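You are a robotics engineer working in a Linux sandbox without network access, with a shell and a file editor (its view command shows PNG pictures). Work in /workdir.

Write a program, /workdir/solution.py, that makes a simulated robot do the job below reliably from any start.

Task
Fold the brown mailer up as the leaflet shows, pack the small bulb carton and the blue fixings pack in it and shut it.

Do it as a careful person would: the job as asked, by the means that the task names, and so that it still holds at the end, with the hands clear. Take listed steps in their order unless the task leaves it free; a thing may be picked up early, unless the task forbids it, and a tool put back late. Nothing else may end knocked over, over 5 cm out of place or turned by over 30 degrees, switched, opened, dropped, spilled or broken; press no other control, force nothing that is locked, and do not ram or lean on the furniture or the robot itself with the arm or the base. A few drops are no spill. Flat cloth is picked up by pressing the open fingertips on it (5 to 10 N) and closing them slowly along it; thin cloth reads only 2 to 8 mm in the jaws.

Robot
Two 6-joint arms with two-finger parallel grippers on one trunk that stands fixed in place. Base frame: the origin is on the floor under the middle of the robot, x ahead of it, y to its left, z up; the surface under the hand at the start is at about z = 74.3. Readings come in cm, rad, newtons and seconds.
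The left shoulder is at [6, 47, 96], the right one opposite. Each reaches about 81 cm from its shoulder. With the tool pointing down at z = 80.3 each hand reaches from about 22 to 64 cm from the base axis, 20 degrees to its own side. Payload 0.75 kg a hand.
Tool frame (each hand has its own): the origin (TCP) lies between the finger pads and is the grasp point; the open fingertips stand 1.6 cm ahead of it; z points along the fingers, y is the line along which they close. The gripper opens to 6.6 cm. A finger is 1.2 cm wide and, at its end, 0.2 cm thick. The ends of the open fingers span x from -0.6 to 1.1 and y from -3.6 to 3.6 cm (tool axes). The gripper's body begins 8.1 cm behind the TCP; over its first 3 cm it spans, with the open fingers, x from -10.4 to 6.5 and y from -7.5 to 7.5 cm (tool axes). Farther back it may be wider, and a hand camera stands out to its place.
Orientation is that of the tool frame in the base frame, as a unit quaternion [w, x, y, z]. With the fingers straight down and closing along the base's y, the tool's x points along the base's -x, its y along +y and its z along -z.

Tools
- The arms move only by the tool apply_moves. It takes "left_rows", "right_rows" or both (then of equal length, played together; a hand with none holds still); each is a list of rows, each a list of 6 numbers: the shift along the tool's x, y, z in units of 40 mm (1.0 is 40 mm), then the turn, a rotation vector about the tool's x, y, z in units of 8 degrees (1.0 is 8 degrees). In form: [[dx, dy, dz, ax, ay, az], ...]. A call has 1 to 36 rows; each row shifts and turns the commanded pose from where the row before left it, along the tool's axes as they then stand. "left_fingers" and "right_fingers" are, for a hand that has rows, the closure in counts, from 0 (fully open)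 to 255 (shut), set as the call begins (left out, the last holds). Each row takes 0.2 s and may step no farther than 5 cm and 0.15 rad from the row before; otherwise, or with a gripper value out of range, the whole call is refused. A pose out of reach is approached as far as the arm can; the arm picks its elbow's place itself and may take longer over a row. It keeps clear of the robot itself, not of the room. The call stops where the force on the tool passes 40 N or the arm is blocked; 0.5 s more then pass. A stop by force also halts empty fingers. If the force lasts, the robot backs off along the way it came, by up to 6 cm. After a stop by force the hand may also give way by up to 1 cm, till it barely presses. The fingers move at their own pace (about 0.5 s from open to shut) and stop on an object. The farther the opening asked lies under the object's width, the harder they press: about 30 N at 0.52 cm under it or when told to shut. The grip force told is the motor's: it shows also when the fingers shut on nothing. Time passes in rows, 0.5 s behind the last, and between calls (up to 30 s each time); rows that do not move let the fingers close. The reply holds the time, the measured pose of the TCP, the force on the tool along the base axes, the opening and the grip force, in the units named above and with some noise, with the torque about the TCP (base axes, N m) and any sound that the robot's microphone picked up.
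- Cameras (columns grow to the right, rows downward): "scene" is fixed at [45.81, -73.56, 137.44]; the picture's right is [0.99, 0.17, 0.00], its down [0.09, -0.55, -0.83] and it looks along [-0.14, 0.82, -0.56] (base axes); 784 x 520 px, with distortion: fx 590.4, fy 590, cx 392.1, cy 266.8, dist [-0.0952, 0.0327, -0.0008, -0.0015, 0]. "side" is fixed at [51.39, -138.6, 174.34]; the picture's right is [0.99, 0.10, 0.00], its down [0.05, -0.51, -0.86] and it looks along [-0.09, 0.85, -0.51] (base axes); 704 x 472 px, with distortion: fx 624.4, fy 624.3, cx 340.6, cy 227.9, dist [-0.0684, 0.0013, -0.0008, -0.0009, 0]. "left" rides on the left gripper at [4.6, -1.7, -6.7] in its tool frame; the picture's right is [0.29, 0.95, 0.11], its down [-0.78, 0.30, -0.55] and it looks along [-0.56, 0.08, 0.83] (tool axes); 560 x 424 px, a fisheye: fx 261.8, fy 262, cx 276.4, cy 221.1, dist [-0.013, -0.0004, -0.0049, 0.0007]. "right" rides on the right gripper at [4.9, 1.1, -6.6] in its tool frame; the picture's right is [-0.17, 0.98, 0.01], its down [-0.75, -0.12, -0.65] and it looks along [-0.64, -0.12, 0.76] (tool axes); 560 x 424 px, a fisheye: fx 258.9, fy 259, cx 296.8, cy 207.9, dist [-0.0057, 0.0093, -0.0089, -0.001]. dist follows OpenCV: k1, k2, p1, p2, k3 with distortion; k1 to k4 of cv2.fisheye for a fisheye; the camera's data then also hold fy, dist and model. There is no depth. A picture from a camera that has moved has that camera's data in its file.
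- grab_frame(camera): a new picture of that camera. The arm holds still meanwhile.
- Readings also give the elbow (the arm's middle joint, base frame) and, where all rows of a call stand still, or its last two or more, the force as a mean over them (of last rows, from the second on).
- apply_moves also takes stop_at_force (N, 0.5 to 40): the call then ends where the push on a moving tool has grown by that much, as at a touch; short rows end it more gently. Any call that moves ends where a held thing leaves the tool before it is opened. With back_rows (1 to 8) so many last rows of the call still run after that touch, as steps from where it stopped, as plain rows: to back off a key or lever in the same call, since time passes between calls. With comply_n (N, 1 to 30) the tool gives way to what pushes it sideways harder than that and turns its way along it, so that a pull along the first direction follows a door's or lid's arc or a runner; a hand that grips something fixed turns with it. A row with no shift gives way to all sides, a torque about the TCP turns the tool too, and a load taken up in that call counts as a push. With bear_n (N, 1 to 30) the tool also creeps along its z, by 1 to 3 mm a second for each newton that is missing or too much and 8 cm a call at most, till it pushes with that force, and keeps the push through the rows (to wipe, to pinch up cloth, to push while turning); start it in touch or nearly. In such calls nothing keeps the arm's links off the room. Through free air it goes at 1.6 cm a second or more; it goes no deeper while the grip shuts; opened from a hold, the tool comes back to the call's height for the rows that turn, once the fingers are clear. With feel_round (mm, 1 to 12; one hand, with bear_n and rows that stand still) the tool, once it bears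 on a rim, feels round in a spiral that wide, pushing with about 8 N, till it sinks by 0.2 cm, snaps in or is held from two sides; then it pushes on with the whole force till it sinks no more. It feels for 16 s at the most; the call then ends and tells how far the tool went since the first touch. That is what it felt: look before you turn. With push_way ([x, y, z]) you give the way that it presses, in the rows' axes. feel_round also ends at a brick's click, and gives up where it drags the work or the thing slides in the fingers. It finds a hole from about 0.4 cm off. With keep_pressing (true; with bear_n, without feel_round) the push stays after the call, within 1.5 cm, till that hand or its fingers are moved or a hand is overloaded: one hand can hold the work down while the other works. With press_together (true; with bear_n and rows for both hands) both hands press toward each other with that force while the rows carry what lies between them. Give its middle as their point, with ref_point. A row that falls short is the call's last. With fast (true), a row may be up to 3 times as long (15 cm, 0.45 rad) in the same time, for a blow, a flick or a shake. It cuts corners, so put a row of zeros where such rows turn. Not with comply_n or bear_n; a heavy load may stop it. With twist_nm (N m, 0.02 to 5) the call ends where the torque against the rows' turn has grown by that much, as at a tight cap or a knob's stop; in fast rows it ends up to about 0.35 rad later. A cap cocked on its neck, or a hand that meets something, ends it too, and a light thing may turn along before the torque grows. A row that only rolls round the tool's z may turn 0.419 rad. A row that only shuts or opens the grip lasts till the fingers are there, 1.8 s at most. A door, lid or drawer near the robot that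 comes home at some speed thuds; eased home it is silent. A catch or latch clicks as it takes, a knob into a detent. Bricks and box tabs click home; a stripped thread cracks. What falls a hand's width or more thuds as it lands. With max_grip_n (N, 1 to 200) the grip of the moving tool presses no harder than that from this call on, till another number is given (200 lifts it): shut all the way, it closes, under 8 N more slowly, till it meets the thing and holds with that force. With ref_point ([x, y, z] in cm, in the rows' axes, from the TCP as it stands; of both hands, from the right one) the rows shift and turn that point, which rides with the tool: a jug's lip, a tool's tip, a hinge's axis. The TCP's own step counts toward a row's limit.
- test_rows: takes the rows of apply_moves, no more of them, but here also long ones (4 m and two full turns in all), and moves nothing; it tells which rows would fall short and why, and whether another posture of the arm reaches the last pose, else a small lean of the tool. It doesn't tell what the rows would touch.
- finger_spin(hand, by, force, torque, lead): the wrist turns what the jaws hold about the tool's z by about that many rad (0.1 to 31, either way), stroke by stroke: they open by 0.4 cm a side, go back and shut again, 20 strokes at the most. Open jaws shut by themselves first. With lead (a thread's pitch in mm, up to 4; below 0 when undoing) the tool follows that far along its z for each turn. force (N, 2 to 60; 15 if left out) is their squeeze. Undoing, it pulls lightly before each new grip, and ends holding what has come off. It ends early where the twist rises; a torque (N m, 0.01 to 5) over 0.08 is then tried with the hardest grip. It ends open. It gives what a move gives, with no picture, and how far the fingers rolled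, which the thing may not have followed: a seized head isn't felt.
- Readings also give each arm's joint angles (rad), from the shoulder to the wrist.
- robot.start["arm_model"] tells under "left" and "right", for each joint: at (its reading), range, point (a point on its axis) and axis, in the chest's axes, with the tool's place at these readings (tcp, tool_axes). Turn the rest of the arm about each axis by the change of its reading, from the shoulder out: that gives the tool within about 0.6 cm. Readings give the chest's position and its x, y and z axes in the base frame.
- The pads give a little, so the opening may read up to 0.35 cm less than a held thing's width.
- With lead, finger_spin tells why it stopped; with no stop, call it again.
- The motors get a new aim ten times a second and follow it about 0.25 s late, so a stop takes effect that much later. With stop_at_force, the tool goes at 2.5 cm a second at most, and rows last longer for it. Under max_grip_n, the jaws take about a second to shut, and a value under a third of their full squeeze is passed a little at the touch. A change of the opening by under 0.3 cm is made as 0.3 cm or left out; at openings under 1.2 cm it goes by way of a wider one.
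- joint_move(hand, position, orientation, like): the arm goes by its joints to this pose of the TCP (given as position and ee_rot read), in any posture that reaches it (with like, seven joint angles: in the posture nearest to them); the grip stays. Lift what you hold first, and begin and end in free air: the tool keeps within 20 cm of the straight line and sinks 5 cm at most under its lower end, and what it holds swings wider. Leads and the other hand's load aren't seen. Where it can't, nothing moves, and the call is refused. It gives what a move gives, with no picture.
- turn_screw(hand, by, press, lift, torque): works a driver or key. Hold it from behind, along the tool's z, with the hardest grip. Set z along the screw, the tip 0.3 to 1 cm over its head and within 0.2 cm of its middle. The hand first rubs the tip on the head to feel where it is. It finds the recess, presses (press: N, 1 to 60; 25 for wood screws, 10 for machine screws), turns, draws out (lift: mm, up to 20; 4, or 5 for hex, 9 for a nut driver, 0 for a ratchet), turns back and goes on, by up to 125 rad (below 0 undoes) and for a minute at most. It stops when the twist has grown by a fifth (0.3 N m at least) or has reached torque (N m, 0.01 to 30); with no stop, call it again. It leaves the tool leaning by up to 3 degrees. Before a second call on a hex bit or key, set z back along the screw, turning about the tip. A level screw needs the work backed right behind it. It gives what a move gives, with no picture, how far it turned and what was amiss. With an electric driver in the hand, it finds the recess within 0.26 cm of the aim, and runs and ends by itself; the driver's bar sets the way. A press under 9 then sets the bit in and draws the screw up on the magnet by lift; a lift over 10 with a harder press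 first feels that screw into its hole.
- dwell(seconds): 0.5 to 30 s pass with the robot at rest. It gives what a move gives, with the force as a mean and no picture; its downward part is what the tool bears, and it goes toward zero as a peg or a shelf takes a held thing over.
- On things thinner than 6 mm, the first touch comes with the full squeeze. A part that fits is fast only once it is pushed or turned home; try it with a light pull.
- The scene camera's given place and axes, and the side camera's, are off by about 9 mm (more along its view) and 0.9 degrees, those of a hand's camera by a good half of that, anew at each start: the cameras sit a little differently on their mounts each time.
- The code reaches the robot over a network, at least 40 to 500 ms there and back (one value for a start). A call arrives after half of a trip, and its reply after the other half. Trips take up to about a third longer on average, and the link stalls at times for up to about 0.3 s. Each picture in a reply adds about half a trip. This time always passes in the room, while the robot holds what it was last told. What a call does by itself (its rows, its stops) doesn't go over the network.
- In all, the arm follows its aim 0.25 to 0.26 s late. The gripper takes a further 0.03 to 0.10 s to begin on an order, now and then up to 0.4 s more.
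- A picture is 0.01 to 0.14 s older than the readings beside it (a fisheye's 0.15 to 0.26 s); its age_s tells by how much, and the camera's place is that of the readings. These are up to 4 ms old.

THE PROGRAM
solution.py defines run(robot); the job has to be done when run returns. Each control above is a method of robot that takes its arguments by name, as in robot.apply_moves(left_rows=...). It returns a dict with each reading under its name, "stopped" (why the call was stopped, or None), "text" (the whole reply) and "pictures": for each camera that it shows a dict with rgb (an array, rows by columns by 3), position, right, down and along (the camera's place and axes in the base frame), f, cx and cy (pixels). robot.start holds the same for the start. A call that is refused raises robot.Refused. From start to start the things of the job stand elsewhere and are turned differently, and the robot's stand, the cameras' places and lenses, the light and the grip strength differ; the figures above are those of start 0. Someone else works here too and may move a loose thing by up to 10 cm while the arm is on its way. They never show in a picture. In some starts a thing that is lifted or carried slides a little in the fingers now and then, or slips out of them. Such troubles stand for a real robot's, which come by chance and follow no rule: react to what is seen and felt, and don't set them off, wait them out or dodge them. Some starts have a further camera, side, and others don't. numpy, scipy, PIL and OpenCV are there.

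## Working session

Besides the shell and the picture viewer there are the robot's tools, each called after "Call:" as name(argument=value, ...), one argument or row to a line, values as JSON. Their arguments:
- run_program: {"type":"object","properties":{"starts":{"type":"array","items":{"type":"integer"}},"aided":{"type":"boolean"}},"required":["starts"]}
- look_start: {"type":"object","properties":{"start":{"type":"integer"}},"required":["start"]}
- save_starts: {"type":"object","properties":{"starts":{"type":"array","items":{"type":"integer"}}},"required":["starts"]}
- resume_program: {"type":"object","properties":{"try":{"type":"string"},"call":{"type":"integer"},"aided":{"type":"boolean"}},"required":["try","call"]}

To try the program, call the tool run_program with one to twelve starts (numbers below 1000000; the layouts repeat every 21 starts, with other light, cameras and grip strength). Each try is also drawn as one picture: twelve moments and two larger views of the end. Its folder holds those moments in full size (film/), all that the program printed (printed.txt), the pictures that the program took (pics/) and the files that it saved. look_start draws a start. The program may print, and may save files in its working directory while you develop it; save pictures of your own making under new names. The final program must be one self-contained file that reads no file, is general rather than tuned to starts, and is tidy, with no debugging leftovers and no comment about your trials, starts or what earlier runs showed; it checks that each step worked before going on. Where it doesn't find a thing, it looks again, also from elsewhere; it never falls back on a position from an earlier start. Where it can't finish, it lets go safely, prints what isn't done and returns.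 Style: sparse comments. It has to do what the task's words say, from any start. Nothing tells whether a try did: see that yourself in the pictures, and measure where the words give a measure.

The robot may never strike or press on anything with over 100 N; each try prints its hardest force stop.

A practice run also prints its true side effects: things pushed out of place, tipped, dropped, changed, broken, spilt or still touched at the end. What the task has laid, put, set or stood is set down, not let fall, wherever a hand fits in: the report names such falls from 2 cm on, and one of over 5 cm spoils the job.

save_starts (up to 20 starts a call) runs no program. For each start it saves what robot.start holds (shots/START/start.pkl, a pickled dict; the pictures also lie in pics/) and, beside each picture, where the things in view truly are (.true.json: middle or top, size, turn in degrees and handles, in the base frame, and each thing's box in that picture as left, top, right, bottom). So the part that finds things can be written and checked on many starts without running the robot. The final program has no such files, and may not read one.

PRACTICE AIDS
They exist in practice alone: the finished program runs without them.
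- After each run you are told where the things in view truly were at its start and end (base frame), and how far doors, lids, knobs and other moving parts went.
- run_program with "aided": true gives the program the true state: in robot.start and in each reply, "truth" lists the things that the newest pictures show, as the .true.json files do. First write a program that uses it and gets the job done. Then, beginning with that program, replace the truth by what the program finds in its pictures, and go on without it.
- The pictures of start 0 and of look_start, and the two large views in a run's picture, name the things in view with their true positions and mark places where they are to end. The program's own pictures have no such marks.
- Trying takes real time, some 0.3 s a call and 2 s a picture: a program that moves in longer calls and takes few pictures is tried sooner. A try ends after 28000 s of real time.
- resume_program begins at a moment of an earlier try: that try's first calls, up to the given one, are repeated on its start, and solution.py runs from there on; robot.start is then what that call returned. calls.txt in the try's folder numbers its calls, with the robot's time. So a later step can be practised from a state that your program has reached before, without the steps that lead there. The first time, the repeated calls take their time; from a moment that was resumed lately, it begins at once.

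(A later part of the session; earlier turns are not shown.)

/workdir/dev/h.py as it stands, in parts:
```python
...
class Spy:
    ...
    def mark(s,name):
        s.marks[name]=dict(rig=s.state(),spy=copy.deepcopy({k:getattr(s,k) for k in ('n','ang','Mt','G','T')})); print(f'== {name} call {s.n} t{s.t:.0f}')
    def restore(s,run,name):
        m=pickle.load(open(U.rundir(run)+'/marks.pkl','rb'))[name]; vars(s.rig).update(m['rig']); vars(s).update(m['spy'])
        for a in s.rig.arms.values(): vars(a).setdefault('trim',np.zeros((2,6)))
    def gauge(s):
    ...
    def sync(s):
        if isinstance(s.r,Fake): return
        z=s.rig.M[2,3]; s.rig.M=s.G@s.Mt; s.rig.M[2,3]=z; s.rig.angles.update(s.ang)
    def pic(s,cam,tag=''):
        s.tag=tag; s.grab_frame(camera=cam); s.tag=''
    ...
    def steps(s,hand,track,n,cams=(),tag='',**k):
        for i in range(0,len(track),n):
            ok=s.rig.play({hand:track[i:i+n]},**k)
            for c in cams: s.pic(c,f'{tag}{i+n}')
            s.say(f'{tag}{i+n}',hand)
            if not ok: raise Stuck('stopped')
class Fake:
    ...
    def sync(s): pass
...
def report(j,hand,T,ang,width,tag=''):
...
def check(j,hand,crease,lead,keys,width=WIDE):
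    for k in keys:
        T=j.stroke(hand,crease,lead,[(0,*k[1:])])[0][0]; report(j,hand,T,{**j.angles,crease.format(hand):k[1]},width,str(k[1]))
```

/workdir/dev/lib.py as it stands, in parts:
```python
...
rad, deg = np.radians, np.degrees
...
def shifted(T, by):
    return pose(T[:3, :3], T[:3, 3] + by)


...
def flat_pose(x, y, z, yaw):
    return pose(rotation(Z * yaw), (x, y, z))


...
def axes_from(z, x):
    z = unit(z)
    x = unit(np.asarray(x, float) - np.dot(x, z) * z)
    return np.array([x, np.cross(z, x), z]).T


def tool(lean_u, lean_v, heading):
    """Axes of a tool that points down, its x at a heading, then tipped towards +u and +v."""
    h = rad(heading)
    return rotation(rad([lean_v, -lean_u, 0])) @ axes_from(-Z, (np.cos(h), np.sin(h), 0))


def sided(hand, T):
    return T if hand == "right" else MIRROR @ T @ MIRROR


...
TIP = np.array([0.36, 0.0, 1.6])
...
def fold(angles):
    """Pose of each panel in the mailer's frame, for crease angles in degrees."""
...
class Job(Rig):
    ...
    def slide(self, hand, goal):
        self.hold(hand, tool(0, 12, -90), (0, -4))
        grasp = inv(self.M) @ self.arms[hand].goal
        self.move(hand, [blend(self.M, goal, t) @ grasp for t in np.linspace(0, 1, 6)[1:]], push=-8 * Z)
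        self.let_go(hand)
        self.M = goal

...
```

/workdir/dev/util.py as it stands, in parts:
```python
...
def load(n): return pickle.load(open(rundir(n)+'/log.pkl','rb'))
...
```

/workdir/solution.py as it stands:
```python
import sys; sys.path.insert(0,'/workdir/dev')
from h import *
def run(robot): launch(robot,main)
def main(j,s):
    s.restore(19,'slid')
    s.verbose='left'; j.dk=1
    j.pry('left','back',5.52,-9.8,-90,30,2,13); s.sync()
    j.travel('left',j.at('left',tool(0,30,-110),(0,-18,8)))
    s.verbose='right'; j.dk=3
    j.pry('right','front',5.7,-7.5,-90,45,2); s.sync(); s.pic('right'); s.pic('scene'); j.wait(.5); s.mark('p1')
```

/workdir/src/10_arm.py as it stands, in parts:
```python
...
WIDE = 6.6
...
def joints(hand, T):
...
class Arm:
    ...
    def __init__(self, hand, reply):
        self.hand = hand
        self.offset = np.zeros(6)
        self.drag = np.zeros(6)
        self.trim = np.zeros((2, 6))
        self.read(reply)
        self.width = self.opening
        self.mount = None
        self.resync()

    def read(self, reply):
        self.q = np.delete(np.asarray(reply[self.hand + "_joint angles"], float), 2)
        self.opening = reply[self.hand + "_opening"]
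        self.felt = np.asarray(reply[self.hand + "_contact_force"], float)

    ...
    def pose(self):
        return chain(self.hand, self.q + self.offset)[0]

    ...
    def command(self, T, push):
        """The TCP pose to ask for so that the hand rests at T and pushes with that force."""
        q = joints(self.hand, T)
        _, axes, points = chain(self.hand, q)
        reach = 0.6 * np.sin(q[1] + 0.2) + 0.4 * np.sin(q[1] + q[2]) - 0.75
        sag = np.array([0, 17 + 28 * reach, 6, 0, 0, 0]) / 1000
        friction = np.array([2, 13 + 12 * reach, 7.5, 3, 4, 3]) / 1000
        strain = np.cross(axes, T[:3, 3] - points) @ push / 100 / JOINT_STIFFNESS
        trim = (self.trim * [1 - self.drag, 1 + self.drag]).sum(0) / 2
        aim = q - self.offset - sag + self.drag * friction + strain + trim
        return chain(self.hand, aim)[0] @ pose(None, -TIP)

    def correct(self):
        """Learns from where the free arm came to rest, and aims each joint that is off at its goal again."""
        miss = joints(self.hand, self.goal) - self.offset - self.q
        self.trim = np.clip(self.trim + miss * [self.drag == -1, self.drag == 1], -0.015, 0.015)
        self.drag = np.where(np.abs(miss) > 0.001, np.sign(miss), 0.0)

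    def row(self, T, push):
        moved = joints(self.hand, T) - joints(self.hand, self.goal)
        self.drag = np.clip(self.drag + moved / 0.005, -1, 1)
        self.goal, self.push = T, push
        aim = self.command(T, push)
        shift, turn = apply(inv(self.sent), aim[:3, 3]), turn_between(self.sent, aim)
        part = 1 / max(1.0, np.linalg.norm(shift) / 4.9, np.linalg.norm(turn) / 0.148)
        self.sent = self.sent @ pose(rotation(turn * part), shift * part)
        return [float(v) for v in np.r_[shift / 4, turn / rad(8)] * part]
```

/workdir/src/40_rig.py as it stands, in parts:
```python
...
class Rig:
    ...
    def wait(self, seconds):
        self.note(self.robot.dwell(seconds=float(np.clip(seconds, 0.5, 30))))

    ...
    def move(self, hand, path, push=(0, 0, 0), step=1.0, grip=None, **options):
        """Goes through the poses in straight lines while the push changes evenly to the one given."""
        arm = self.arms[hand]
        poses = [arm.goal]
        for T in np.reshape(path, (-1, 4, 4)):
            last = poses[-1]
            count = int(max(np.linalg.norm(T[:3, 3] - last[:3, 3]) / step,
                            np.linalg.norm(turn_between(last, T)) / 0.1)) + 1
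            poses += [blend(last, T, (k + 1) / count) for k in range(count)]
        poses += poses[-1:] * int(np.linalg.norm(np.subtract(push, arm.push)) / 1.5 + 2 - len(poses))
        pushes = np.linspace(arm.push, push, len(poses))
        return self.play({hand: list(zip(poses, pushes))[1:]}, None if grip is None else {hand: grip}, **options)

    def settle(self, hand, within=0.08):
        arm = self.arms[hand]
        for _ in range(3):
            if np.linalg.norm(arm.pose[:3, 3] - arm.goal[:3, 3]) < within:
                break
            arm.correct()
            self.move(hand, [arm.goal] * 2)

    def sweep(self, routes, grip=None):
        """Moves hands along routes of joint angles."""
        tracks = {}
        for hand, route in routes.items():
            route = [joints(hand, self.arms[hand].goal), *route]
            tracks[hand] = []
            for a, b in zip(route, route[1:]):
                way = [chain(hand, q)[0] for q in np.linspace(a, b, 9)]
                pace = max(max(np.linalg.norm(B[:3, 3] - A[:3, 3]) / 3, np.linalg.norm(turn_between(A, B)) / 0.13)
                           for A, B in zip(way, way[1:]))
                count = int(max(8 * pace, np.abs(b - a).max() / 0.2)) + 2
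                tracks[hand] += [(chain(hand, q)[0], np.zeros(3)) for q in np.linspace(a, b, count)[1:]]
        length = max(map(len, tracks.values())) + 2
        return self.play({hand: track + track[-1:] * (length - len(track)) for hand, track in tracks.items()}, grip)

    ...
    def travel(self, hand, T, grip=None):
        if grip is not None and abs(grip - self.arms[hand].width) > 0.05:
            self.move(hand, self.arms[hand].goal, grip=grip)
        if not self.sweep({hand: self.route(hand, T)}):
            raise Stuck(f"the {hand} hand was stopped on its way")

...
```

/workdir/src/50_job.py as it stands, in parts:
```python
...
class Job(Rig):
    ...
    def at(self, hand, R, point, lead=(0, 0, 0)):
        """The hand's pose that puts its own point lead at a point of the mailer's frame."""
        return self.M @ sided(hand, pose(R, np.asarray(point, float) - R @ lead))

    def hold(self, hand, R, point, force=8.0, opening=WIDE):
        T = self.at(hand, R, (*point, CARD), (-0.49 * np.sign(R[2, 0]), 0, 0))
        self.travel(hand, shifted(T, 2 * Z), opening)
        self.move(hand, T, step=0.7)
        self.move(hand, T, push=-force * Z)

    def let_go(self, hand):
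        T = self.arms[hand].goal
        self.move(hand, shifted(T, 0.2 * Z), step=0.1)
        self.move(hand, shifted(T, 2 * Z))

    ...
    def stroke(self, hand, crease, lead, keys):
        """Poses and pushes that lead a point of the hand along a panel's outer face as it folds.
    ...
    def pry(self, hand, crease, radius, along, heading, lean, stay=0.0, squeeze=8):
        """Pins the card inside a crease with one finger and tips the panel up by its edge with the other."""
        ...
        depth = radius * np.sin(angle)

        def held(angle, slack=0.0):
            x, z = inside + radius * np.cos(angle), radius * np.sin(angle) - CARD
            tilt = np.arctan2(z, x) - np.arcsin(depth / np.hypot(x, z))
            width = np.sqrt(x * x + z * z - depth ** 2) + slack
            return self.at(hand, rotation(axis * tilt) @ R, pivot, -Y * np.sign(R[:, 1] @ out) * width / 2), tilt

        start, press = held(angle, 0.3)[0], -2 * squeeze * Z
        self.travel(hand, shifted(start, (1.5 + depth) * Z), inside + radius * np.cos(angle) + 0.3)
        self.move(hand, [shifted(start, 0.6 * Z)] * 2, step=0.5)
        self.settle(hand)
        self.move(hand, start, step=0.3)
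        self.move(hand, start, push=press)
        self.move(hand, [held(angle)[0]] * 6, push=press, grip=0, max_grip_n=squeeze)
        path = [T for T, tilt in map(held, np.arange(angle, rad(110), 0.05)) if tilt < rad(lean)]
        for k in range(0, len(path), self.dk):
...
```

```bash
cd /workdir/dev && cat > jl.py <<'E'
from h import *
L=U.load(sys.argv[1]); np.set_printoptions(formatter={'float':lambda x:f'{x:5.1f}'})
for spec in sys.argv[2:]:
  h={'l':'left','r':'right'}[spec[0]]; a,b=map(int,spec[1:].split('-'))
  for e in L:
    if a<=e['n']-1<=b:
        A=e['state']['arms'][h]; aim=joints(h,A.sent@pose(None,TIP)); print(e['n']-1,'miss',1000*(joints(h,e0.goal)-A.offset-A.q),'lead',1000*(joints(h,e0.sent@pose(None,TIP))-A.q),'drag',' '.join(f'{x:.0f}' for x in e0.drag))
    e0=e['state']['arms'][h]
E
python3 jl.py 26 l35-40 r60-65 r76-79
```

```text
35 miss [  1.2  -4.3   8.5  -1.4  -3.3   5.5] lead [ -0.8 -10.7  -5.0  -4.4   0.7   2.5] drag -1 1 -1 -1 1 -1
36 miss [  1.2  -3.2  15.2   4.8  -6.1   1.9] lead [ -0.8  -9.7   2.9   2.0 -10.1  -1.1] drag -1 1 -1 -1 -1 -1
37 miss [ -2.8  -3.2  15.2  -2.2  -4.1  -0.1] lead [ -0.8 -39.3  16.7   0.8 -14.3   2.9] drag 1 -1 1 1 -1 1
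38 miss [ -2.8  -3.2   1.2  -1.2   2.9  -0.1] lead [ -4.8 -42.5  17.7  -4.2 -11.4   0.9] drag -1 -1 1 -1 -1 0
39 miss [ -0.8   3.8 -11.8   0.8  -2.1  -0.1] lead [ -5.6 -38.7   4.7  -3.3   1.9   0.9] drag -1 -1 1 -1 1 0
40 miss [  1.2   3.8 -12.9   3.0   2.0   3.6] lead [ -3.6  -5.8   3.2  -1.1  -9.5   4.3] drag -1 1 1 -1 -1 -0
60 miss [ -2.9  12.1 -12.2  -2.3   4.9   7.9] lead [ -0.9   7.7 -25.7  -5.3   8.9  10.9] drag 1 1 -1 -1 1 1
61 miss [ -2.9   5.9  -2.6  -3.2   3.5   7.3] lead [ -0.9   1.4 -15.2  -6.2  -0.5  10.3] drag 1 1 -1 -1 -1 1
62 miss [ -2.9   0.9  -0.6   3.8   1.5   0.3] lead [ -4.9   2.4 -14.1  -2.4   5.5  10.7] drag -1 1 -1 -1 1 1
63 miss [  2.1   0.9  -0.6  -1.2  -3.5   2.3] lead [ -2.9 -13.5  -7.0   1.8   2.0   6.2] drag -1 0 0 1 1 0
64 miss [  2.1   0.9  -0.6   3.8  -2.5  -4.7] lead [  1.1 -13.5  -7.0   1.4  -3.0   6.0] drag 1 0 0 -1 -1 1
65 miss [  2.1  -2.3  -0.7  -0.8   2.9  -3.7] lead [  1.1   0.1  -7.2  -3.3   2.4   7.0] drag 1 1 -0 -1 -1 1
76 miss [ -3.6   2.4   0.8   6.9  -7.5  -7.3] lead [ -4.5 -32.3   2.3   4.5  -8.0   3.4] drag 1 -1 1 -1 -1 1
77 miss [ -4.0  -3.6  12.1   1.1  -4.2  -8.2] lead [ -6.9 -38.5  -2.0  -1.3  -2.2   2.5] drag -1 -1 -1 -1 1 1
78 miss [ -4.0  -3.6  12.1   1.1  -4.2  -8.2] lead [ -6.9 -38.5  -2.0  -1.3  -2.2   2.5] drag -1 -1 -1 -1 1 1
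79 miss [ -4.0  -3.6  12.1   1.1  -4.2  -8.2] lead [ -6.9 -38.5  -2.0  -1.3  -2.2   2.5] drag -1 -1 -1 -1 1 1
```

```bash
cd /workdir && python3 - <<'E'
import re
p='/workdir/src/10_arm.py'; t=open(p).read()
t=t.replace("np.zeros((2, 6))","np.zeros(6)").replace("""        trim = (self.trim * [1 - self.drag, 1 + self.drag]).sum(0) / 2
""","").replace("strain + trim","strain + self.trim")
a=t.index("    def correct"); b=t.index("    def row(")
t=t[:a]+'''    def correct(self):
        """Learns from where the free arm came to rest."""
        miss = joints(self.hand, self.goal) - self.offset - self.q
        self.trim = np.clip(self.trim + 0.85 * miss, -0.02, 0.02)

'''+t[b:]
open(p,'w').write(t)
p='/workdir/src/40_rig.py'; t=open(p).read()
a=t.index("    def settle"); b=t.index("    def sweep(")
t=t[:a]+'''    def approach(self, hand, T, within=0.13):
        """Goes to T through free air, and again the same way for as long as the hand lands off it."""
        arm = self.arms[hand]
        path, origin = [T, T], arm.goal
        for _ in range(4):
            self.move(hand, path, step=0.6)
            if np.linalg.norm((arm.pose - T)[:3, 3] * (1, 1, 0.5)) < within:
                break
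            arm.correct()
            path = [origin, origin, T, T]

'''+t[b:]
open(p,'w').write(t)
p='/workdir/src/50_job.py'; t=open(p).read()
a=t.index("        start, press =")
t=t[:a]+'''        arm, start, press = self.arms[hand], held(angle, 0.3)[0], -(6 + 1.5 * squeeze) * Z
        self.travel(hand, shifted(start, (2.3 + depth) * Z), inside + radius * np.cos(angle) + 0.3)
        self.approach(hand, shifted(start, (0.6 + depth) * Z))
        self.move(hand, start, step=0.4)
        self.move(hand, start, push=press)
        self.move(hand, [held(angle)[0]] * 6, push=press, grip=0, max_grip_n=squeeze)
        path = [T for T, tilt in map(held, np.arange(angle, rad(110), 0.05)) if tilt < rad(lean)]
        self.move(hand, path, push=press)
        if stay and arm.opening > 4:
            self.wait(stay)
        self.move(hand, [arm.goal] * 4, push=press / 3, grip=WIDE, max_grip_n=200)
        self.move(hand, path[::-2][:len(path) // 3], push=press / 3)
        self.move(hand, shifted(arm.goal, -(2.5 + depth) * arm.goal[:3, 2]))
'''
open(p,'w').write(t)
p='/workdir/dev/h.py'; t=open(p).read()
t=t.replace("np.zeros((2,6))","np.zeros(6)")
open(p,'w').write(t)
E
dev/mk 6 <<'E'
def main(j,s):
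    s.restore(19,'slid')
    j.travel('left',j.at('left',tool(0,30,-110),(0,-18,8)))
    s.verbose='right'
    j.pry('right','front',5.7,-7.5,-90,38,3); s.sync()
    j.pry('right','back',5.52,-9.9,-90,24,4,14); s.sync(); s.mark('p1')
    if s.dry: j.angles['back']=7
    j.pry('right','back',5.5,-10.4,-90,50,3,9); s.sync(); s.mark('p2')
    if s.dry: j.angles['back']=22
    j.pry('right','back',5.45,-11.2,-90,50,3,8); s.sync(); s.pic('right'); s.pic('scene'); j.wait(.5); s.mark('p3')
E
```

```text
== p1 call 53 t44
== p2 call 62 t65
== p3 call 74 t88
calls 74 time 88
```

Call:
resume_program(
  try="019_start6",
  call=34,
  aided=true,
)

```text
start 6: the program ran to its end; ended at 149 s after 47 calls; force stops 0; side effects: none; picture: runs/027_start6/film.png
truly, at the start (base frame, cm): brown mailer middle [36.0, 5.0, 74.0], turned -97.0 degrees; small bulb carton middle [30.2, -29.1, 75.6], turned -107.0 degrees; brown mailer inside top [36.4, 5.0, 74.2], turned -97.0 degrees; blue fixings pack middle [34.4, 39.0, 74.8], turned -94.0 degrees; brown mailer left wall top middle [37.8, 20.4, 74.0], turned to 0.0 degrees (shut 90.0, open 0.0); brown mailer left inner wall middle [38.2, 23.6, 74.0], turned to 0.0 degrees (shut 90.0, open 0.0); brown mailer left outer wall middle [37.4, 17.2, 74.0], turned to -0.0 degrees (shut 90.0, open 0.0); brown mailer left front ear middle [29.2, 17.3, 74.0], turned to -0.0 degrees (shut 90.0, open 0.0); brown mailer left back ear middle [45.4, 15.4, 74.0], turned to 0.0 degrees (shut 90.0, open 0.0); brown mailer front wall middle [27.8, 6.0, 74.0], turned to 0.0 degrees (shut 90.0, open 0.0); brown mailer back wall middle [44.3, 4.1, 74.0], turned to -0.0 degrees (shut 90.0, open 0.0); brown mailer left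 lid wing middle [53.6, 13.4, 74.0], turned to 0.0 degrees (shut 90.0, open 0.0); brown mailer right front ear middle [26.6, -5.3, 74.0], turned to -0.0 degrees (shut 90.0, open 0.0); brown mailer right outer wall middle [34.6, -7.1, 74.0], turned to -0.0 degrees (shut 90.0, open 0.0); brown mailer right wall top middle [34.2, -10.3, 74.0], turned to 0.0 degrees (shut 90.0, open 0.0); brown mailer right inner wall middle [33.9, -13.5, 74.0], turned to 0.0 degrees (shut 90.0, open 0.0)
truly, at the end (base frame, cm): brown mailer middle [40.1, -2.2, 74.1], turned -103.0 degrees; small bulb carton middle [30.2, -29.1, 75.6], turned -107.0 degrees; brown mailer inside top [40.5, -2.3, 74.2], turned -103.0 degrees; blue fixings pack middle [34.4, 39.0, 74.8], turned -94.0 degrees; brown mailer right back ear middle [45.6, -15.1, 74.1], turned to 2.0 degrees (shut 90.0, open 0.0); brown mailer right outer wall middle [37.4, -14.2, 74.1], turned to 0.0 degrees (shut 90.0, open 0.0); brown mailer right wall top middle [36.7, -17.3, 74.1], turned to 0.3 degrees (shut 90.0, open 0.0); brown mailer right lid wing middle [54.0, -15.9, 74.1], turned to 0.4 degrees (shut 90.0, open 0.0); brown mailer right inner wall middle [36.0, -20.4, 74.1], turned to 0.1 degrees (shut 90.0, open 0.0); brown mailer left inner wall middle [44.1, 16.0, 74.1], turned to -0.2 degrees (shut 90.0, open 0.0); brown mailer back wall middle [48.2, -4.0, 74.1], turned to 0.1 degrees (shut 90.0, open 0.0); brown mailer left wall top middle [43.4, 12.9, 74.1], turned to -0.3 degrees (shut 90.0, open 0.0); brown mailer left front ear middle [34.7, 10.6, 75.0], turned to -0.0 degrees (shut 90.0, open 0.0); brown mailer left outer wall middle [42.7, 9.7, 74.1], turned to 0.3 degrees (shut 90.0, open 0.0); brown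 mailer right front ear middle [29.8, -11.6, 75.0], turned to 0.7 degrees (shut 90.0, open 0.0); brown mailer lid middle [56.1, -5.8, 74.1], turned to -0.2 degrees (shut 90.0, open 0.0)
truly, parts that move: brown mailer left wall top turns from 90 (shut) to 0 (open) degrees: 0 at the start, -0.5 to 0 on the way, -0.3 at the end; brown mailer left inner wall turns from 90 (shut) to 0 (open) degrees: 0 at the start, -0.3 to 0 on the way, -0.2 at the end; brown mailer left outer wall turns from 90 (shut) to 0 (open) degrees: -0 at the start, -1.4 to 1.4 on the way, 0.3 at the end; brown mailer left front ear turns from 90 (shut) to 0 (open) degrees: -0 at the start, -0 to -0 on the way, -0 at the end; brown mailer left back ear turns from 90 (shut) to 0 (open) degrees: 0 at the start, -0.1 to 0 on the way, -0.1 at the end; brown mailer front wall turns from 90 (shut) to 0 (open) degrees: 0 at the start, 0 to 41.3 on the way, 19.2 at the end; brown mailer back wall turns from 90 (shut) to 0 (open) degrees: -0 at the start, -1.9 to 4 on the way, 0.1 at the end; brown mailer left lid wing turns from 90 (shut) to 0 (open) degrees: 0 at the start, 0 to 0 on the way, 0 at the end
```

```bash
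cd /workdir && dev/o -n 4 -w 500 -z 22
```

```text
== runs/027_start6
36 ap r -8.2,-7.5,2.6 lag -1,1,1 F -3,-7,2 g6.59
37 ap r -8.1,-7.3,1.0 lag 0,2,2 F -2,-5,3 g6.59
38 ap r -8.1,-7.2,1.0 lag 0,3,2 F 0,-1,2 g6.59
39 ap r -8.1,-7.4,0.7 lag 0,1,-1 F 0,0,2 g6.59
40 ap r -8.1,-7.5,0.1 lag 0,0,0 F -1,-3,4 g6.59
41 ap r -8.1,-7.4,0.0 lag 0,1,-1 F 1,2,21 g6.55
42 ap r -8.2,-7.4,0.0 lag -3,1,-2 F -4,-3,22 g6.19
43 ap r -7.7,-7.5,1.9 lag -5,0,-1 F -7,-7,24 g5.72 F=41
44 dw r -7.8,-7.5,1.9 lag -6,1,-2 F -8,-8,24 g5.51 F=40
45 ap r -8.0,-7.4,2.1 lag -8,1,0 F -2,-1,16 g6.34 F=18
46 ap r -8.4,-7.4,1.0 lag -6,1,-1 F 2,7,4 g6.52 dM 0.3,-0.1,1.1,-0.3 tilt11 B=-1 ro=2
47 ap r -7.2,-7.9,3.1 lag -1,-4,-4 F 1,2,-4 g6.59 dM 1.5,-0.4,3.0,0.3 tilt9 F=17 lo=-1 ro=-0
48 ap r 8.1,-10.2,2.0 lag 1,-3,-5 F -8,-8,1 g6.59 dM 16.2,-2.6,4.2,-0.1 tilt31
49 ap r 8.2,-10.0,0.6 lag 3,-1,-1 F 0,0,4 g6.59 dM 16.4,-2.5,2.8,0.1 tilt29 F=25 B=1
50 ap r 8.0,-10.0,0.7 lag 0,-1,0 F -2,-3,3 g6.59 dM 16.2,-2.5,2.8,0.1 tilt29 F=24
51 ap r 8.0,-9.9,0.3 lag 1,0,2 F -1,-3,4 g6.59 dM 16.2,-2.5,2.4,0.1 tilt28 F=28 B=2
52 ap r 8.2,-9.9,0.2 lag 2,0,0 F 1,1,36 g6.52 dM 16.2,-2.5,2.3,-0.2 tilt28 lo=1 ro=5
53 ap r 9.0,-10.3,0.1 lag 11,-5,-1 F 12,6,22 g3.17 dM 15.3,-2.8,2.2,0.4 tilt27
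54 ap r 8.4,-10.7,1.7 lag 9,-8,2 F 9,5,30 g2.81 dM 13.8,-3.3,5.8,-2.3 tilt46 F=22 B=0 ro=1
55 ap r 8.3,-11.0,1.4 lag 8,-12,0 F 5,0,7 g6.44 dM 14.6,-3.4,1.8,-0.2 tilt22 B=4
56 ap r 8.2,-10.8,0.8 lag 5,-10,-1 F -3,-9,16 g6.52 dM 14.3,-3.1,1.8,0.7 tilt22
57 ap r 6.5,-10.2,2.8 lag -6,-2,-6 F 6,6,-4 g6.59 dM 3.0,-2.7,0.1,-3.9 F=19 B=0
== p1 call 57 t102
58 ap r 7.9,-10.6,2.4 lag 0,-2,0 F -8,-6,2 g6.59 dM 0.0,0.0,0.1,-0.0
59 ap r 7.9,-10.6,0.6 lag 0,-2,-2 F -6,-6,3 g6.59
60 ap r 8.0,-10.1,0.9 lag 2,3,2 F -1,-1,3 g6.59
61 ap r 7.9,-10.3,0.7 lag 0,1,0 F 0,0,3 g6.59
62 ap r 7.8,-10.3,0.7 lag 0,1,0 F 0,-1,2 g6.59
63 ap r 7.8,-10.3,0.0 lag -1,1,-2 F -1,0,2 g6.59
64 ap r 7.8,-10.4,-0.1 lag -1,0,-2 F 0,-1,22 g6.55
65 ap r 7.8,-10.4,0.0 lag 1,0,-2 F 8,6,18 g6.23 lo=0
66 ap r 5.1,-11.1,0.3 lag -14,-4,-22 F 0,5,8 g0.04 dM 0.5,-0.5,0.1,-0.7
67 ap r 7.1,-11.1,2.6 lag 5,-8,1 F 3,0,13 g6.34
68 ap r 7.7,-11.1,1.1 lag 0,-7,-1 F -3,-6,10 g6.52 dM 0.2,-0.4,0.1,-1.6
69 ap r 6.3,-10.8,3.1 lag -5,-4,-6 F 4,5,-5 g6.59 dM 0.0,-0.5,0.1,-2.3
== p2 call 69 t128
70 ap r 7.7,-11.5,2.2 lag -2,-2,-2 F -7,-5,1 g6.59 dM 0.0,0.0,0.1,-0.0
71 ap r 7.9,-11.2,0.8 lag 1,0,1 F 1,0,4 g6.59
72 ap r 7.9,-11.2,0.2 lag 1,0,1 F 0,0,2 g6.59
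73 ap r 7.7,-11.2,-0.1 lag -1,0,-2 F -4,-3,21 g6.59
74 ap r 7.8,-11.4,-0.1 lag 1,-2,-2 F 10,7,16 g6.16
75 ap r 5.3,-12.3,0.2 lag -13,-9,-22 F 0,2,5 g0.00 dM 0.4,-0.6,0.1,-0.7 rbe=2
76 ap r 7.4,-12.3,2.6 lag 7,-13,2 F 2,-3,14 g6.26
77 ap r 7.6,-11.9,1.1 lag 0,-7,-1 F -4,-6,10 g6.52 dM -0.2,-0.2,0.1,-1.7
78 ap r 6.4,-11.7,3.2 lag -4,-5,-4 F 5,5,-4 g6.59
81 dw r 7.1,-11.3,3.2 lag -4,-5,-4 F 5,4,-5 g6.59 dM 0.0,0.0,0.1,-0.0
== p3 call 81 t149
2
```

```bash
cd /workdir && python3 - <<'E'
p='/workdir/src/50_job.py'; t=open(p).read()
t=t.replace("""        self.move(hand, [arm.goal] * 4, push=press / 3, grip=WIDE, max_grip_n=200)
        self.move(hand, path[::-2][:len(path) // 3], push=press / 3)
""","""        self.move(hand, [arm.goal] * 4, grip=WIDE, max_grip_n=200)
""")
open(p,'w').write(t)
p='/workdir/src/40_rig.py'; t=open(p).read()
t=t.replace("/ 1.5 + 2 - len","/ 4 + 2 - len")
open(p,'w').write(t)
E
dev/mk 6 <<'E'
def main(j,s):
    s.restore(19,'slid')
    j.travel('left',j.at('left',tool(0,30,-110),(0,-18,8)))
    j.pry('right','{} inner',5.43,0,180,27,3); s.say('ri'); s.sync()
    j.travel('right',j.at('right',tool(0,30,-110),(0,-18,8)))
    j.pry('left','{} inner',5.43,0,180,27,3); s.say('li'); s.sync()
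    j.travel('left',j.at('left',tool(0,30,-110),(0,-18,8))); s.mark('p0')
    s.verbose='right'
    j.pry('right','back',5.52,-9.9,-90,24,5,14); s.sync(); s.mark('p1'); s.verbose=None
    if s.dry: j.angles['back']=7
    a=j.angles['back']
    if a<4: return
    j.hold('left',tool(0,42,-90),(-5.5,7),14); s.say('hold','left'); s.sync()
    lead=(0,-3.3,0)
    K=[
     (0,a,5.75,-11.3,-.7,-8,5,-92,0,0),
     (3,a,5.75,-11.3,.7,-8,5,-92,0,-1),
     (3,a,5.5,-10.3,.7,-8,5,-92,3,-1),
     (3,a,5.5,-10.3,.7,-8,5,-92,7,0),
     (5,35,5.5,-10.3,.7,-2,30,-97,6,2),
     (4,60,5.5,-10.3,.7,0,52,-100,3,2),
     (4,85,5.5,-10.1,1.5,0,57,-97,0,2),
     (4,110,5.3,-9.9,1.7,8,57,-95,0,2)]
    if s.dry: check(j,'right','back',lead,K[2:])
    tr=j.stroke('right','back',lead,K)
    j.travel('right',shifted(tr[0][0],1.7*Z),WIDE); j.approach('right',tr[0][0]); s.say('down','right'); s.mark('down')
    s.steps('right',tr,3,['right','scene'])
    j.wait(6); s.say('end'); s.mark('up')
E
```

```text
== p0 call 53 t43
== p1 call 61 t58
   warn 62: {'lhands': -1.36}
   warn 63: {'lhands': -0.72}
   warn 64: {'lhands': 0.28}
7 q345 0.2 1.13 -0.8 room 0.23 hands 3.0 plat 20.1 tab 7.4/-0.1 xmax 53 body rw 6.5 fing rbe -0.0 rw 0.0 B 0.4 ro 0.6 b 0.7
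7 q345 0.2 1.13 -0.8 room 0.23 hands 3.0 plat 20.1 tab 7.4/-0.1 xmax 53 body rw 6.5 fing rbe -0.0 rw 0.0 B 0.4 ro 0.6 b 0.7
35 q345 0.7 0.63 -1.3 room 0.43 hands 4.1 plat 18.0 tab 6.4/2.3 xmax 51 body rw 3.2 fing rw -0.1 rbe 0.0 B 0.5
60 q345 1.6 0.67 -2.1 room 0.47 hands 3.1 plat 15.8 tab 4.6/4.0 xmax 48 body rw 2.0 fing rw -0.5 rbe 0.1 B 0.4
85 q345 1.8 0.73 -2.4 room 0.51 hands 2.1 plat 13.5 tab 4.0/4.4 xmax 46 body rw 1.4 fing rbe 0.0 B 0.1 rw 0.2 L 0.6
110 q345 2.2 0.68 -2.8 room 0.14 hands 1.3 plat 10.0 tab 2.9/3.5 xmax 43 body rw 0.8 fing rbe -0.1 B -0.1 rw 0.5 L 0.6
   warn 65: {'rhands': 1.23}
== down call 66 t70
   warn 91: {'rhands': 1.29}
== up call 94 t87
calls 94 time 87
```

```bash
cd /workdir && sed -i "s/^    j.hold('left',tool(0,42/    j.travel('right',j.at('right',tool(-8,10,-92),(8,-12,3)))\n&/" solution.py && dev/dry 6 | grep -v q345
```

```text
== p0 call 53 t43
== p1 call 61 t58
== down call 67 t69
   warn 92: {'rhands': 1.29}
== up call 95 t87
calls 95 time 87
```

Call:
resume_program(
  try="019_start6",
  call=34,
  aided=true,
)

```text
start 6: the program ran to its end; ended at 160 s after 71 calls; force stops 0; side effects: spares box is still touched; spares box front is still touched; picture: runs/028_start6/film.png
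truly, at the start (base frame, cm): brown mailer middle [36.0, 5.0, 74.0], turned -97.0 degrees; small bulb carton middle [30.2, -29.1, 75.6], turned -107.0 degrees; brown mailer inside top [36.4, 5.0, 74.2], turned -97.0 degrees; blue fixings pack middle [34.4, 39.0, 74.8], turned -94.0 degrees; brown mailer left wall top middle [37.8, 20.4, 74.0], turned to 0.0 degrees (shut 90.0, open 0.0); brown mailer left inner wall middle [38.2, 23.6, 74.0], turned to 0.0 degrees (shut 90.0, open 0.0); brown mailer left outer wall middle [37.4, 17.2, 74.0], turned to -0.0 degrees (shut 90.0, open 0.0); brown mailer left front ear middle [29.2, 17.3, 74.0], turned to -0.0 degrees (shut 90.0, open 0.0); brown mailer left back ear middle [45.4, 15.4, 74.0], turned to 0.0 degrees (shut 90.0, open 0.0); brown mailer front wall middle [27.8, 6.0, 74.0], turned to 0.0 degrees (shut 90.0, open 0.0); brown mailer back wall middle [44.3, 4.1, 74.0], turned to -0.0 degrees (shut 90.0, open 0.0); brown mailer left lid wing middle [53.6, 13.4, 74.0], turned to 0.0 degrees (shut 90.0, open 0.0); brown mailer right front ear middle [26.6, -5.3, 74.0], turned to -0.0 degrees (shut 90.0, open 0.0); brown mailer right outer wall middle [34.6, -7.1, 74.0], turned to -0.0 degrees (shut 90.0, open 0.0); brown mailer right wall top middle [34.2, -10.3, 74.0], turned to 0.0 degrees (shut 90.0, open 0.0); brown mailer right inner wall middle [33.9, -13.5, 74.0], turned to 0.0 degrees (shut 90.0, open 0.0)
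truly, at the end (base frame, cm): brown mailer middle [36.3, 1.5, 74.1], turned -97.0 degrees; small bulb carton middle [30.2, -29.1, 75.6], turned -107.0 degrees; brown mailer inside top [36.7, 1.5, 74.2], turned -97.0 degrees; blue fixings pack middle [34.4, 39.0, 74.8], turned -94.0 degrees; brown mailer right outer wall middle [34.8, -10.7, 74.1], turned to 0.0 degrees (shut 90.0, open 0.0); brown mailer right front ear middle [26.8, -8.8, 74.1], turned to 0.2 degrees (shut 90.0, open 0.0); brown mailer front wall middle [28.1, 2.5, 74.0], turned to -0.0 degrees (shut 90.0, open 0.0); brown mailer right wall top middle [34.4, -13.9, 74.1], turned to 0.5 degrees (shut 90.0, open 0.0); brown mailer right back ear middle [42.8, -10.0, 76.2], turned to 46.6 degrees (shut 90.0, open 0.0); brown mailer right inner wall middle [34.0, -17.0, 74.4], turned to 6.6 degrees (shut 90.0, open 0.0); brown mailer back wall middle [44.5, 0.5, 74.6], turned to 9.9 degrees (shut 90.0, open 0.0); brown mailer right lid wing middle [51.3, -10.7, 75.9], turned to 0.0 degrees (shut 90.0, open 0.0); brown mailer left front ear middle [29.6, 13.8, 74.1], turned to 0.0 degrees (shut 90.0, open 0.0); brown mailer left outer wall middle [37.8, 13.7, 74.1], turned to 0.0 degrees (shut 90.0, open 0.0); brown mailer lid middle [52.5, -0.5, 75.9], turned to -0.9 degrees (shut 90.0, open 0.0); brown mailer left back ear middle [45.8, 11.8, 74.5], turned to 0.0 degrees (shut 90.0, open 0.0)
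truly, parts that move: brown mailer left wall top turns from 90 (shut) to 0 (open) degrees: 0 at the start, 0 to 8.2 on the way, 0.5 at the end; brown mailer left inner wall turns from 90 (shut) to 0 (open) degrees: 0 at the start, 0 to 22.3 on the way, 6.6 at the end; brown mailer left outer wall turns from 90 (shut) to 0 (open) degrees: -0 at the start, -0.1 to -0 on the way, 0 at the end; brown mailer left front ear turns from 90 (shut) to 0 (open) degrees: -0 at the start, -0 to -0 on the way, 0 at the end; brown mailer left back ear turns from 90 (shut) to 0 (open) degrees: 0 at the start, 0 to 0 on the way, 0 at the end; brown mailer front wall turns from 90 (shut) to 0 (open) degrees: 0 at the start, 0 to 0.1 on the way, -0 at the end; brown mailer back wall turns from 90 (shut) to 0 (open) degrees: -0 at the start, -0 to 25.4 on the way, 9.9 at the end; brown mailer left lid wing turns from 90 (shut) to 0 (open) degrees: 0 at the start, 0 to 0 on the way, 0 at the end
```

```bash
cd /workdir && dev/o -n 4 -w 400 -z 22 -s=-8:
```

```text
== runs/028_start6
46 ri ri=7
58 li li=7
== p0 call 59 t107
60 ap r 7.9,-10.3,2.2 lag -1,-4,-2 F -8,-8,1 g6.59
61 ap r 7.8,-10.2,0.5 lag -1,-3,-2 F -7,-7,2 g6.59
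62 ap r 8.1,-9.7,0.9 lag 2,2,1 F 0,0,3 g6.59
63 ap r 7.8,-9.9,0.7 lag -1,1,-1 F -3,-3,2 g6.59
64 ap r 7.8,-9.9,0.6 lag -1,0,-1 F -4,-4,2 g6.59
65 ap r 7.8,-9.9,0.1 lag -2,0,-1 F -7,-7,3 g6.59
66 ap r 7.9,-9.9,-0.1 lag 0,0,-2 F 2,2,30 g6.59
67 ap r 7.7,-9.9,0.0 lag 0,0,-2 F 8,7,28 g6.23
68 ap r 6.3,-10.3,0.7 lag -11,-3,-8 F 1,3,18 g2.88 dM 0.3,-0.2,0.1,-1.3 B=4 L=-2
69 ap r 7.5,-10.6,1.5 lag 0,-7,0 F 1,0,-2 g6.59 dM 0.1,-0.4,0.1,-2.4
70 ap r 6.4,-10.3,3.5 lag -1,-4,-3 F 5,8,-5 g6.59
== p1 call 70 t128
74 hold l -5.9,-7.3,0.5 lag -4,1,-2 F -4,7,22 g6.59 dM 0.0,0.0,0.1,0.1
77 down r 8.0,-11.2,1.7 lag 0,1,1 F -1,0,3 g6.59
== down call 77 t140
80 3 r 7.8,-11.4,0.6 lag -1,-2,-1 F -2,-2,2 g6.59
83 6 r 7.9,-11.2,0.4 lag 2,-7,2 F -8,-11,8 g6.59
86 9 r 7.8,-10.8,0.4 lag 2,-7,2 F -4,-12,11 g6.59
89 12 r 7.3,-10.5,0.9 lag -1,-6,-4 F 15,5,-5 g6.59 B=11 rbe=4
92 15 r 6.7,-10.2,2.4 lag -1,-6,-5 F 15,4,-5 g6.59 B=25 rbe=23
95 18 r 4.7,-9.9,3.5 lag -9,-3,-9 F 5,2,-4 g6.59 B=10 rbe=79
98 21 r 3.1,-9.3,4.4 lag -9,-1,-7 F 5,3,-6 g6.59 rbe=86
101 24 r 1.4,-8.7,4.4 lag -8,-1,-6 F 5,2,-7 g6.59 rbe=93
104 27 r -0.3,-8.4,3.6 lag -10,-1,-5 F 3,2,-2 g6.59 rbe=47
105 end
== up call 105 t160
8
```

```bash
cd /workdir && cat >> src/50_job.py <<'E'

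    def on_panel(self, hand, panel, grasp, **angles):
        """The hand's pose for a grasp given in a panel's frame, with some creases set to other angles."""
        changed = {name if name in PANELS else f"{hand} {name}".replace("_", " "): a for name, a in angles.items()}
        return self.M @ fold({**self.angles, **changed})[panel.format(hand)] @ sided(hand, grasp)
E
dev/mk 6 <<'E'
def main(j,s):
    s.restore(28,'p0')
    j.pry('right','{} back ear',4.76,7.7,180,27,3); s.say('pry'); s.sync()
    if s.dry: j.angles['right back ear']=11
    a=j.angles['right back ear']; w=3.5
    lead=(0,-w/2,0)
    K=[(0,a,5.7,7.7,.6,0,40,180,0,0),
     (3,a,4.7,7.7,.9,0,40,180,0,0),
     (4,30,4.7,7.7,1.3,0,40,180,0,0),
     (4,48,4.7,7.7,2,0,40,180,0,0)]
    j.travel('right',shifted(j.stroke('right','{} back ear',lead,K)[0][0],2*Z),w)
    j.hold('left',tool(0,25,-90),(0,-4),10); s.say('hold'); s.sync()
    if s.dry: check(j,'right','{} back ear',lead,K,w)
    tr=j.stroke('right','{} back ear',lead,K)
    j.move('right',tr[0][0],step=.6); s.steps('right',tr,4)
    def G(r,d,b,y=0): return pose(axes_from((-np.sin(rad(b)),np.cos(rad(b)),0),-X),(5.4+r,-8.99-d,CARD/2+y))
    P=lambda g,B,e:j.on_panel('right','{} back ear',g,back=B,back_ear=e)
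    j.move('right',P(G(2.8,2,30,1.4),0,50),step=.5); s.say('in','right')
    j.move('right',P(G(2.8,2,30,.4),0,50),step=.4,grip=1.3); s.say('in','right')
    g=G(2.8,2,30)
    j.move('right',[P(g,0,50)]*4,grip=0); s.say('shut','right'); s.sync()
    j.let_go('left'); j.travel('left',j.at('left',tool(0,30,-110),(0,-18,8))); s.say('free'); s.mark('clamp')
    for B,e in (15,48),(30,42),(50,30),(70,15),(90,0),(105,-5):
        if s.dry: report(j,'right',P(g,B,e),{**j.angles,'back':B,'right back ear':e},.3)
        j.move('right',P(g,B,e),step=.4); s.pic('left'); s.pic('scene'); s.say(f'{B} {e}','right')
    j.wait(8); s.say('held'); s.mark('held')
    j.move('right',P(g,70,5)); s.say('back')
    j.move('right',[P(g,70,5)]*3,grip=4); j.move('right',P(g,70,5)@pose(None,-4*Z)); s.pic('right'); s.pic('left'); s.pic('scene'); j.wait(.5); s.say('rest'); s.sync(); s.mark('rest')
E
```

```text
   warn 65: {'rjoint': -0.34}
   warn 66: {'rjoint': -0.34}
   warn 67: {'rjoint': -0.34}
   warn 68: {'rjoint': -0.34}
   warn 69: {'rjoint': -0.28}
11 q345 1.2 0.59 -0.4 room 0.39 hands 11.2 plat 19.5 tab 3.7/0.5 xmax 54 body ri 4.5 fing rbe 0.6
11 q345 1.2 0.58 -0.4 room 0.38 hands 10.2 plat 19.6 tab 3.3/0.1 xmax 54 body ri 3.5 fing rbe 0.0
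30 q345 1.2 0.59 -0.3 room 0.39 hands 9.4 plat 19.7 tab 4.4/1.2 xmax 54 body ri 4.1 fing rbe 0.1
48 q345 1.1 0.59 -0.3 room 0.39 hands 8.2 plat 19.8 tab 5.1/1.9 xmax 55 body ri 4.5 fing rbe 0.1
== clamp call 82 t43
 q345 0.9 1.02 -0.2 room 0.28 hands 25.5 plat 22.5 tab 3.6/2.0 xmax 59 body rw 4.1 fing rbe 0.0
 q345 1.1 0.77 -0.6 room 0.41 hands 25.2 plat 19.9 tab 4.3/2.4 xmax 56 body rw 3.8 fing rbe -0.0
 q345 1.5 0.64 -1.4 room 0.44 hands 26.4 plat 17.7 tab 4.0/2.5 xmax 52 body rw 3.4 fing rbe -0.0
 q345 1.8 0.75 -2.1 room 0.44 hands 27.5 plat 16.3 tab 1.9/2.5 xmax 49 body ri 1.2 fing rbe -0.0
 q345 1.8 0.84 -2.6 room 0.33 hands 27.6 plat 15.8 tab 1.4/2.5 xmax 48 body ri 0.7 fing rbe -0.0
 q345 2.0 0.80 -3.0 room -0.04 hands 27.4 plat 14.1 tab 0.8/2.4 xmax 47 body ri 0.2 fing rbe -0.0
   warn 98: {'rjoint': -0.04, 'rtable': 0.84}
== held call 101 t60
== rest call 108 t66
calls 108 time 66
```

```bash
cd /workdir && dev/mk 6 <<'E'
def main(j,s):
    s.restore(28,'p0'); h,o='left','right'
    j.slide(h,flat_pose(33,4,j.M[2,3],0)); s.say('slid'); s.sync()
    j.pry(h,'{} back ear',4.76,7.7,180,27,3); s.say('pry'); s.sync()
    if s.dry: j.angles[h+' back ear']=11
    a=j.angles[h+' back ear']; w=3.5
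    lead=(0,-w/2,0)
    K=[(0,a,5.7,7.7,.6,0,40,180,0,0),
     (3,a,4.7,7.7,.9,0,40,180,0,0),
     (4,30,4.7,7.7,1.3,0,40,180,0,0),
     (4,48,4.7,7.7,2,0,40,180,0,0)]
    j.travel(h,shifted(j.stroke(h,'{} back ear',lead,K)[0][0],2*Z),w)
    j.hold(o,tool(0,25,-90),(0,-4),10); s.say('hold'); s.sync(); s.mark('hold')
    tr=j.stroke(h,'{} back ear',lead,K)
    j.move(h,tr[0][0],step=.6); s.steps(h,tr,4)
    def G(r,d,b,y=0): return pose(axes_from((-np.sin(rad(b)),np.cos(rad(b)),0),-X),(5.4+r,-8.99-d,CARD/2+y))
    P=lambda g,B,e:j.on_panel(h,'{} back ear',g,back=B,back_ear=e)
    j.move(h,P(G(3,2,36,1.4),0,50),step=.5); s.say('in',h)
    j.move(h,P(G(3,1.7,36,.4),0,50),step=.4,grip=1.3); s.say('in',h)
    g=G(3,1.7,36)
    j.move(h,[P(g,0,50)]*4,grip=0); s.say('shut',h); s.sync()
    j.let_go(o); j.travel(o,j.at(o,tool(0,30,-110),(0,-18,8))); s.say('free'); s.mark('clamp')
    for B,e in (15,48),(30,42),(50,30),(70,15),(90,0),(102,0):
        if s.dry: report(j,h,P(g,B,e),{**j.angles,'back':B,h+' back ear':e},.3)
        j.move(h,P(g,B,e),step=.4); s.pic(o); s.pic('scene'); s.say(f'{B} {e}',h)
    j.wait(8); s.say('held'); s.mark('held')
    j.move(h,P(g,70,5)); s.say('back')
    j.move(h,[P(g,70,5)]*3,grip=4); j.move(h,P(g,70,5)@pose(None,-4*Z)); s.pic('right'); s.pic('left'); s.pic('scene'); j.wait(.5); s.say('rest'); s.sync(); s.mark('rest')
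E
```

```text
== hold call 78 t36
   warn 84: {'ltable': 0.74}
   warn 85: {'ltable': 0.48}
== clamp call 88 t52
 q345 0.8 1.18 -0.3 room 0.30 hands 25.3 plat 21.1 tab 3.0/1.8 xmax 58 body lw 3.0 fing lbe -0.0
 q345 0.9 0.93 -0.7 room 0.44 hands 24.8 plat 18.5 tab 4.4/2.4 xmax 55 body lw 2.8 fing lbe 0.0
 q345 1.3 0.76 -1.3 room 0.53 hands 25.5 plat 16.4 tab 4.5/2.6 xmax 51 body lw 2.3 fing lbe -0.0
 q345 1.6 0.79 -2.0 room 0.53 hands 25.9 plat 14.7 tab 3.1/2.6 xmax 47 body lw 2.0 fing lbe -0.0
 q345 1.6 0.83 -2.6 room 0.36 hands 25.7 plat 13.9 tab 2.7/2.7 xmax 46 body li 1.9 fing lbe -0.0
 q345 1.9 0.78 -3.0 room -0.04 hands 25.7 plat 11.5 tab 2.0/2.6 xmax 44 body li 1.3 fing lbe -0.0
   warn 104: {'ljoint': -0.04}
== held call 107 t69
== rest call 114 t74
calls 114 time 74
```

Call:
resume_program(
  try="028_start6",
  call=59,
  aided=true,
)

```text
start 6: the program ran to its end; ended at 192 s after 59 calls; force stops 0; side effects: none; picture: runs/029_start6/film.png
truly, at the start (base frame, cm): brown mailer middle [36.0, 5.0, 74.0], turned -97.0 degrees; small bulb carton middle [30.2, -29.1, 75.6], turned -107.0 degrees; brown mailer inside top [36.4, 5.0, 74.2], turned -97.0 degrees; blue fixings pack middle [34.4, 39.0, 74.8], turned -94.0 degrees; brown mailer left wall top middle [37.8, 20.4, 74.0], turned to 0.0 degrees (shut 90.0, open 0.0); brown mailer left inner wall middle [38.2, 23.6, 74.0], turned to 0.0 degrees (shut 90.0, open 0.0); brown mailer left outer wall middle [37.4, 17.2, 74.0], turned to -0.0 degrees (shut 90.0, open 0.0); brown mailer left front ear middle [29.2, 17.3, 74.0], turned to -0.0 degrees (shut 90.0, open 0.0); brown mailer left back ear middle [45.4, 15.4, 74.0], turned to 0.0 degrees (shut 90.0, open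 0.0); brown mailer front wall middle [27.8, 6.0, 74.0], turned to 0.0 degrees (shut 90.0, open 0.0); brown mailer back wall middle [44.3, 4.1, 74.0], turned to -0.0 degrees (shut 90.0, open 0.0); brown mailer left lid wing middle [53.6, 13.4, 74.0], turned to 0.0 degrees (shut 90.0, open 0.0); brown mailer right front ear middle [26.6, -5.3, 74.0], turned to -0.0 degrees (shut 90.0, open 0.0); brown mailer right outer wall middle [34.6, -7.1, 74.0], turned to -0.0 degrees (shut 90.0, open 0.0); brown mailer right wall top middle [34.2, -10.3, 74.0], turned to 0.0 degrees (shut 90.0, open 0.0); brown mailer right inner wall middle [33.9, -13.5, 74.0], turned to 0.0 degrees (shut 90.0, open 0.0)
truly, at the end (base frame, cm): brown mailer middle [33.7, 3.8, 74.0], turned -91.0 degrees; small bulb carton middle [30.2, -29.1, 75.6], turned -107.0 degrees; brown mailer inside top [34.1, 3.8, 74.2], turned -91.0 degrees; blue fixings pack middle [34.4, 39.0, 74.8], turned -94.0 degrees; brown mailer left back ear middle [40.8, 15.0, 76.5], turned to 9.5 degrees (shut 90.0, open 0.0); brown mailer left lid wing middle [46.2, 13.8, 82.8], turned to 0.1 degrees (shut 90.0, open 0.0); brown mailer right inner wall middle [33.3, -14.8, 74.4], turned to 6.6 degrees (shut 90.0, open 0.0); brown mailer left wall top middle [34.1, 19.3, 74.1], turned to 0.5 degrees (shut 90.0, open 0.0); brown mailer right wall top middle [33.4, -11.7, 74.1], turned to 0.5 degrees (shut 90.0, open 0.0); brown mailer left outer wall middle [34.0, 16.0, 74.1], turned to 0.2 degrees (shut 90.0, open 0.0); brown mailer left inner wall middle [34.2, 22.4, 74.4], turned to 6.6 degrees (shut 90.0, open 0.0); brown mailer right outer wall middle [33.5, -8.5, 74.1], turned to 0.2 degrees (shut 90.0, open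 0.0); brown mailer right back ear middle [40.6, -7.7, 76.2], turned to 0.0 degrees (shut 90.0, open 0.0); brown mailer right front ear middle [25.3, -7.4, 74.1], turned to 0.2 degrees (shut 90.0, open 0.0); brown mailer right lid wing middle [45.7, -6.8, 82.8], turned to 0.0 degrees (shut 90.0, open 0.0); brown mailer back wall middle [40.9, 3.6, 76.4], turned to 52.0 degrees (shut 90.0, open 0.0)
truly, parts that move: brown mailer left wall top turns from 90 (shut) to 0 (open) degrees: 0 at the start, 0 to 8.2 on the way, 0.5 at the end; brown mailer left inner wall turns from 90 (shut) to 0 (open) degrees: 0 at the start, 0 to 22.3 on the way, 6.6 at the end; brown mailer left outer wall turns from 90 (shut) to 0 (open) degrees: -0 at the start, -0.1 to 0.2 on the way, 0.2 at the end; brown mailer left front ear turns from 90 (shut) to 0 (open) degrees: -0 at the start, -0 to 0.2 on the way, 0.2 at the end; brown mailer left back ear turns from 90 (shut) to 0 (open) degrees: 0 at the start, -0.7 to 49 on the way, 9.5 at the end; brown mailer front wall turns from 90 (shut) to 0 (open) degrees: 0 at the start, 0 to 0.1 on the way, 0 at the end; brown mailer back wall turns from 90 (shut) to 0 (open) degrees: -0 at the start, -0 to 99 on the way, 52 at the end; brown mailer left lid wing turns from 90 (shut) to 0 (open) degrees: 0 at the start, 0 to 0.1 on the way, 0.1 at the end
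```

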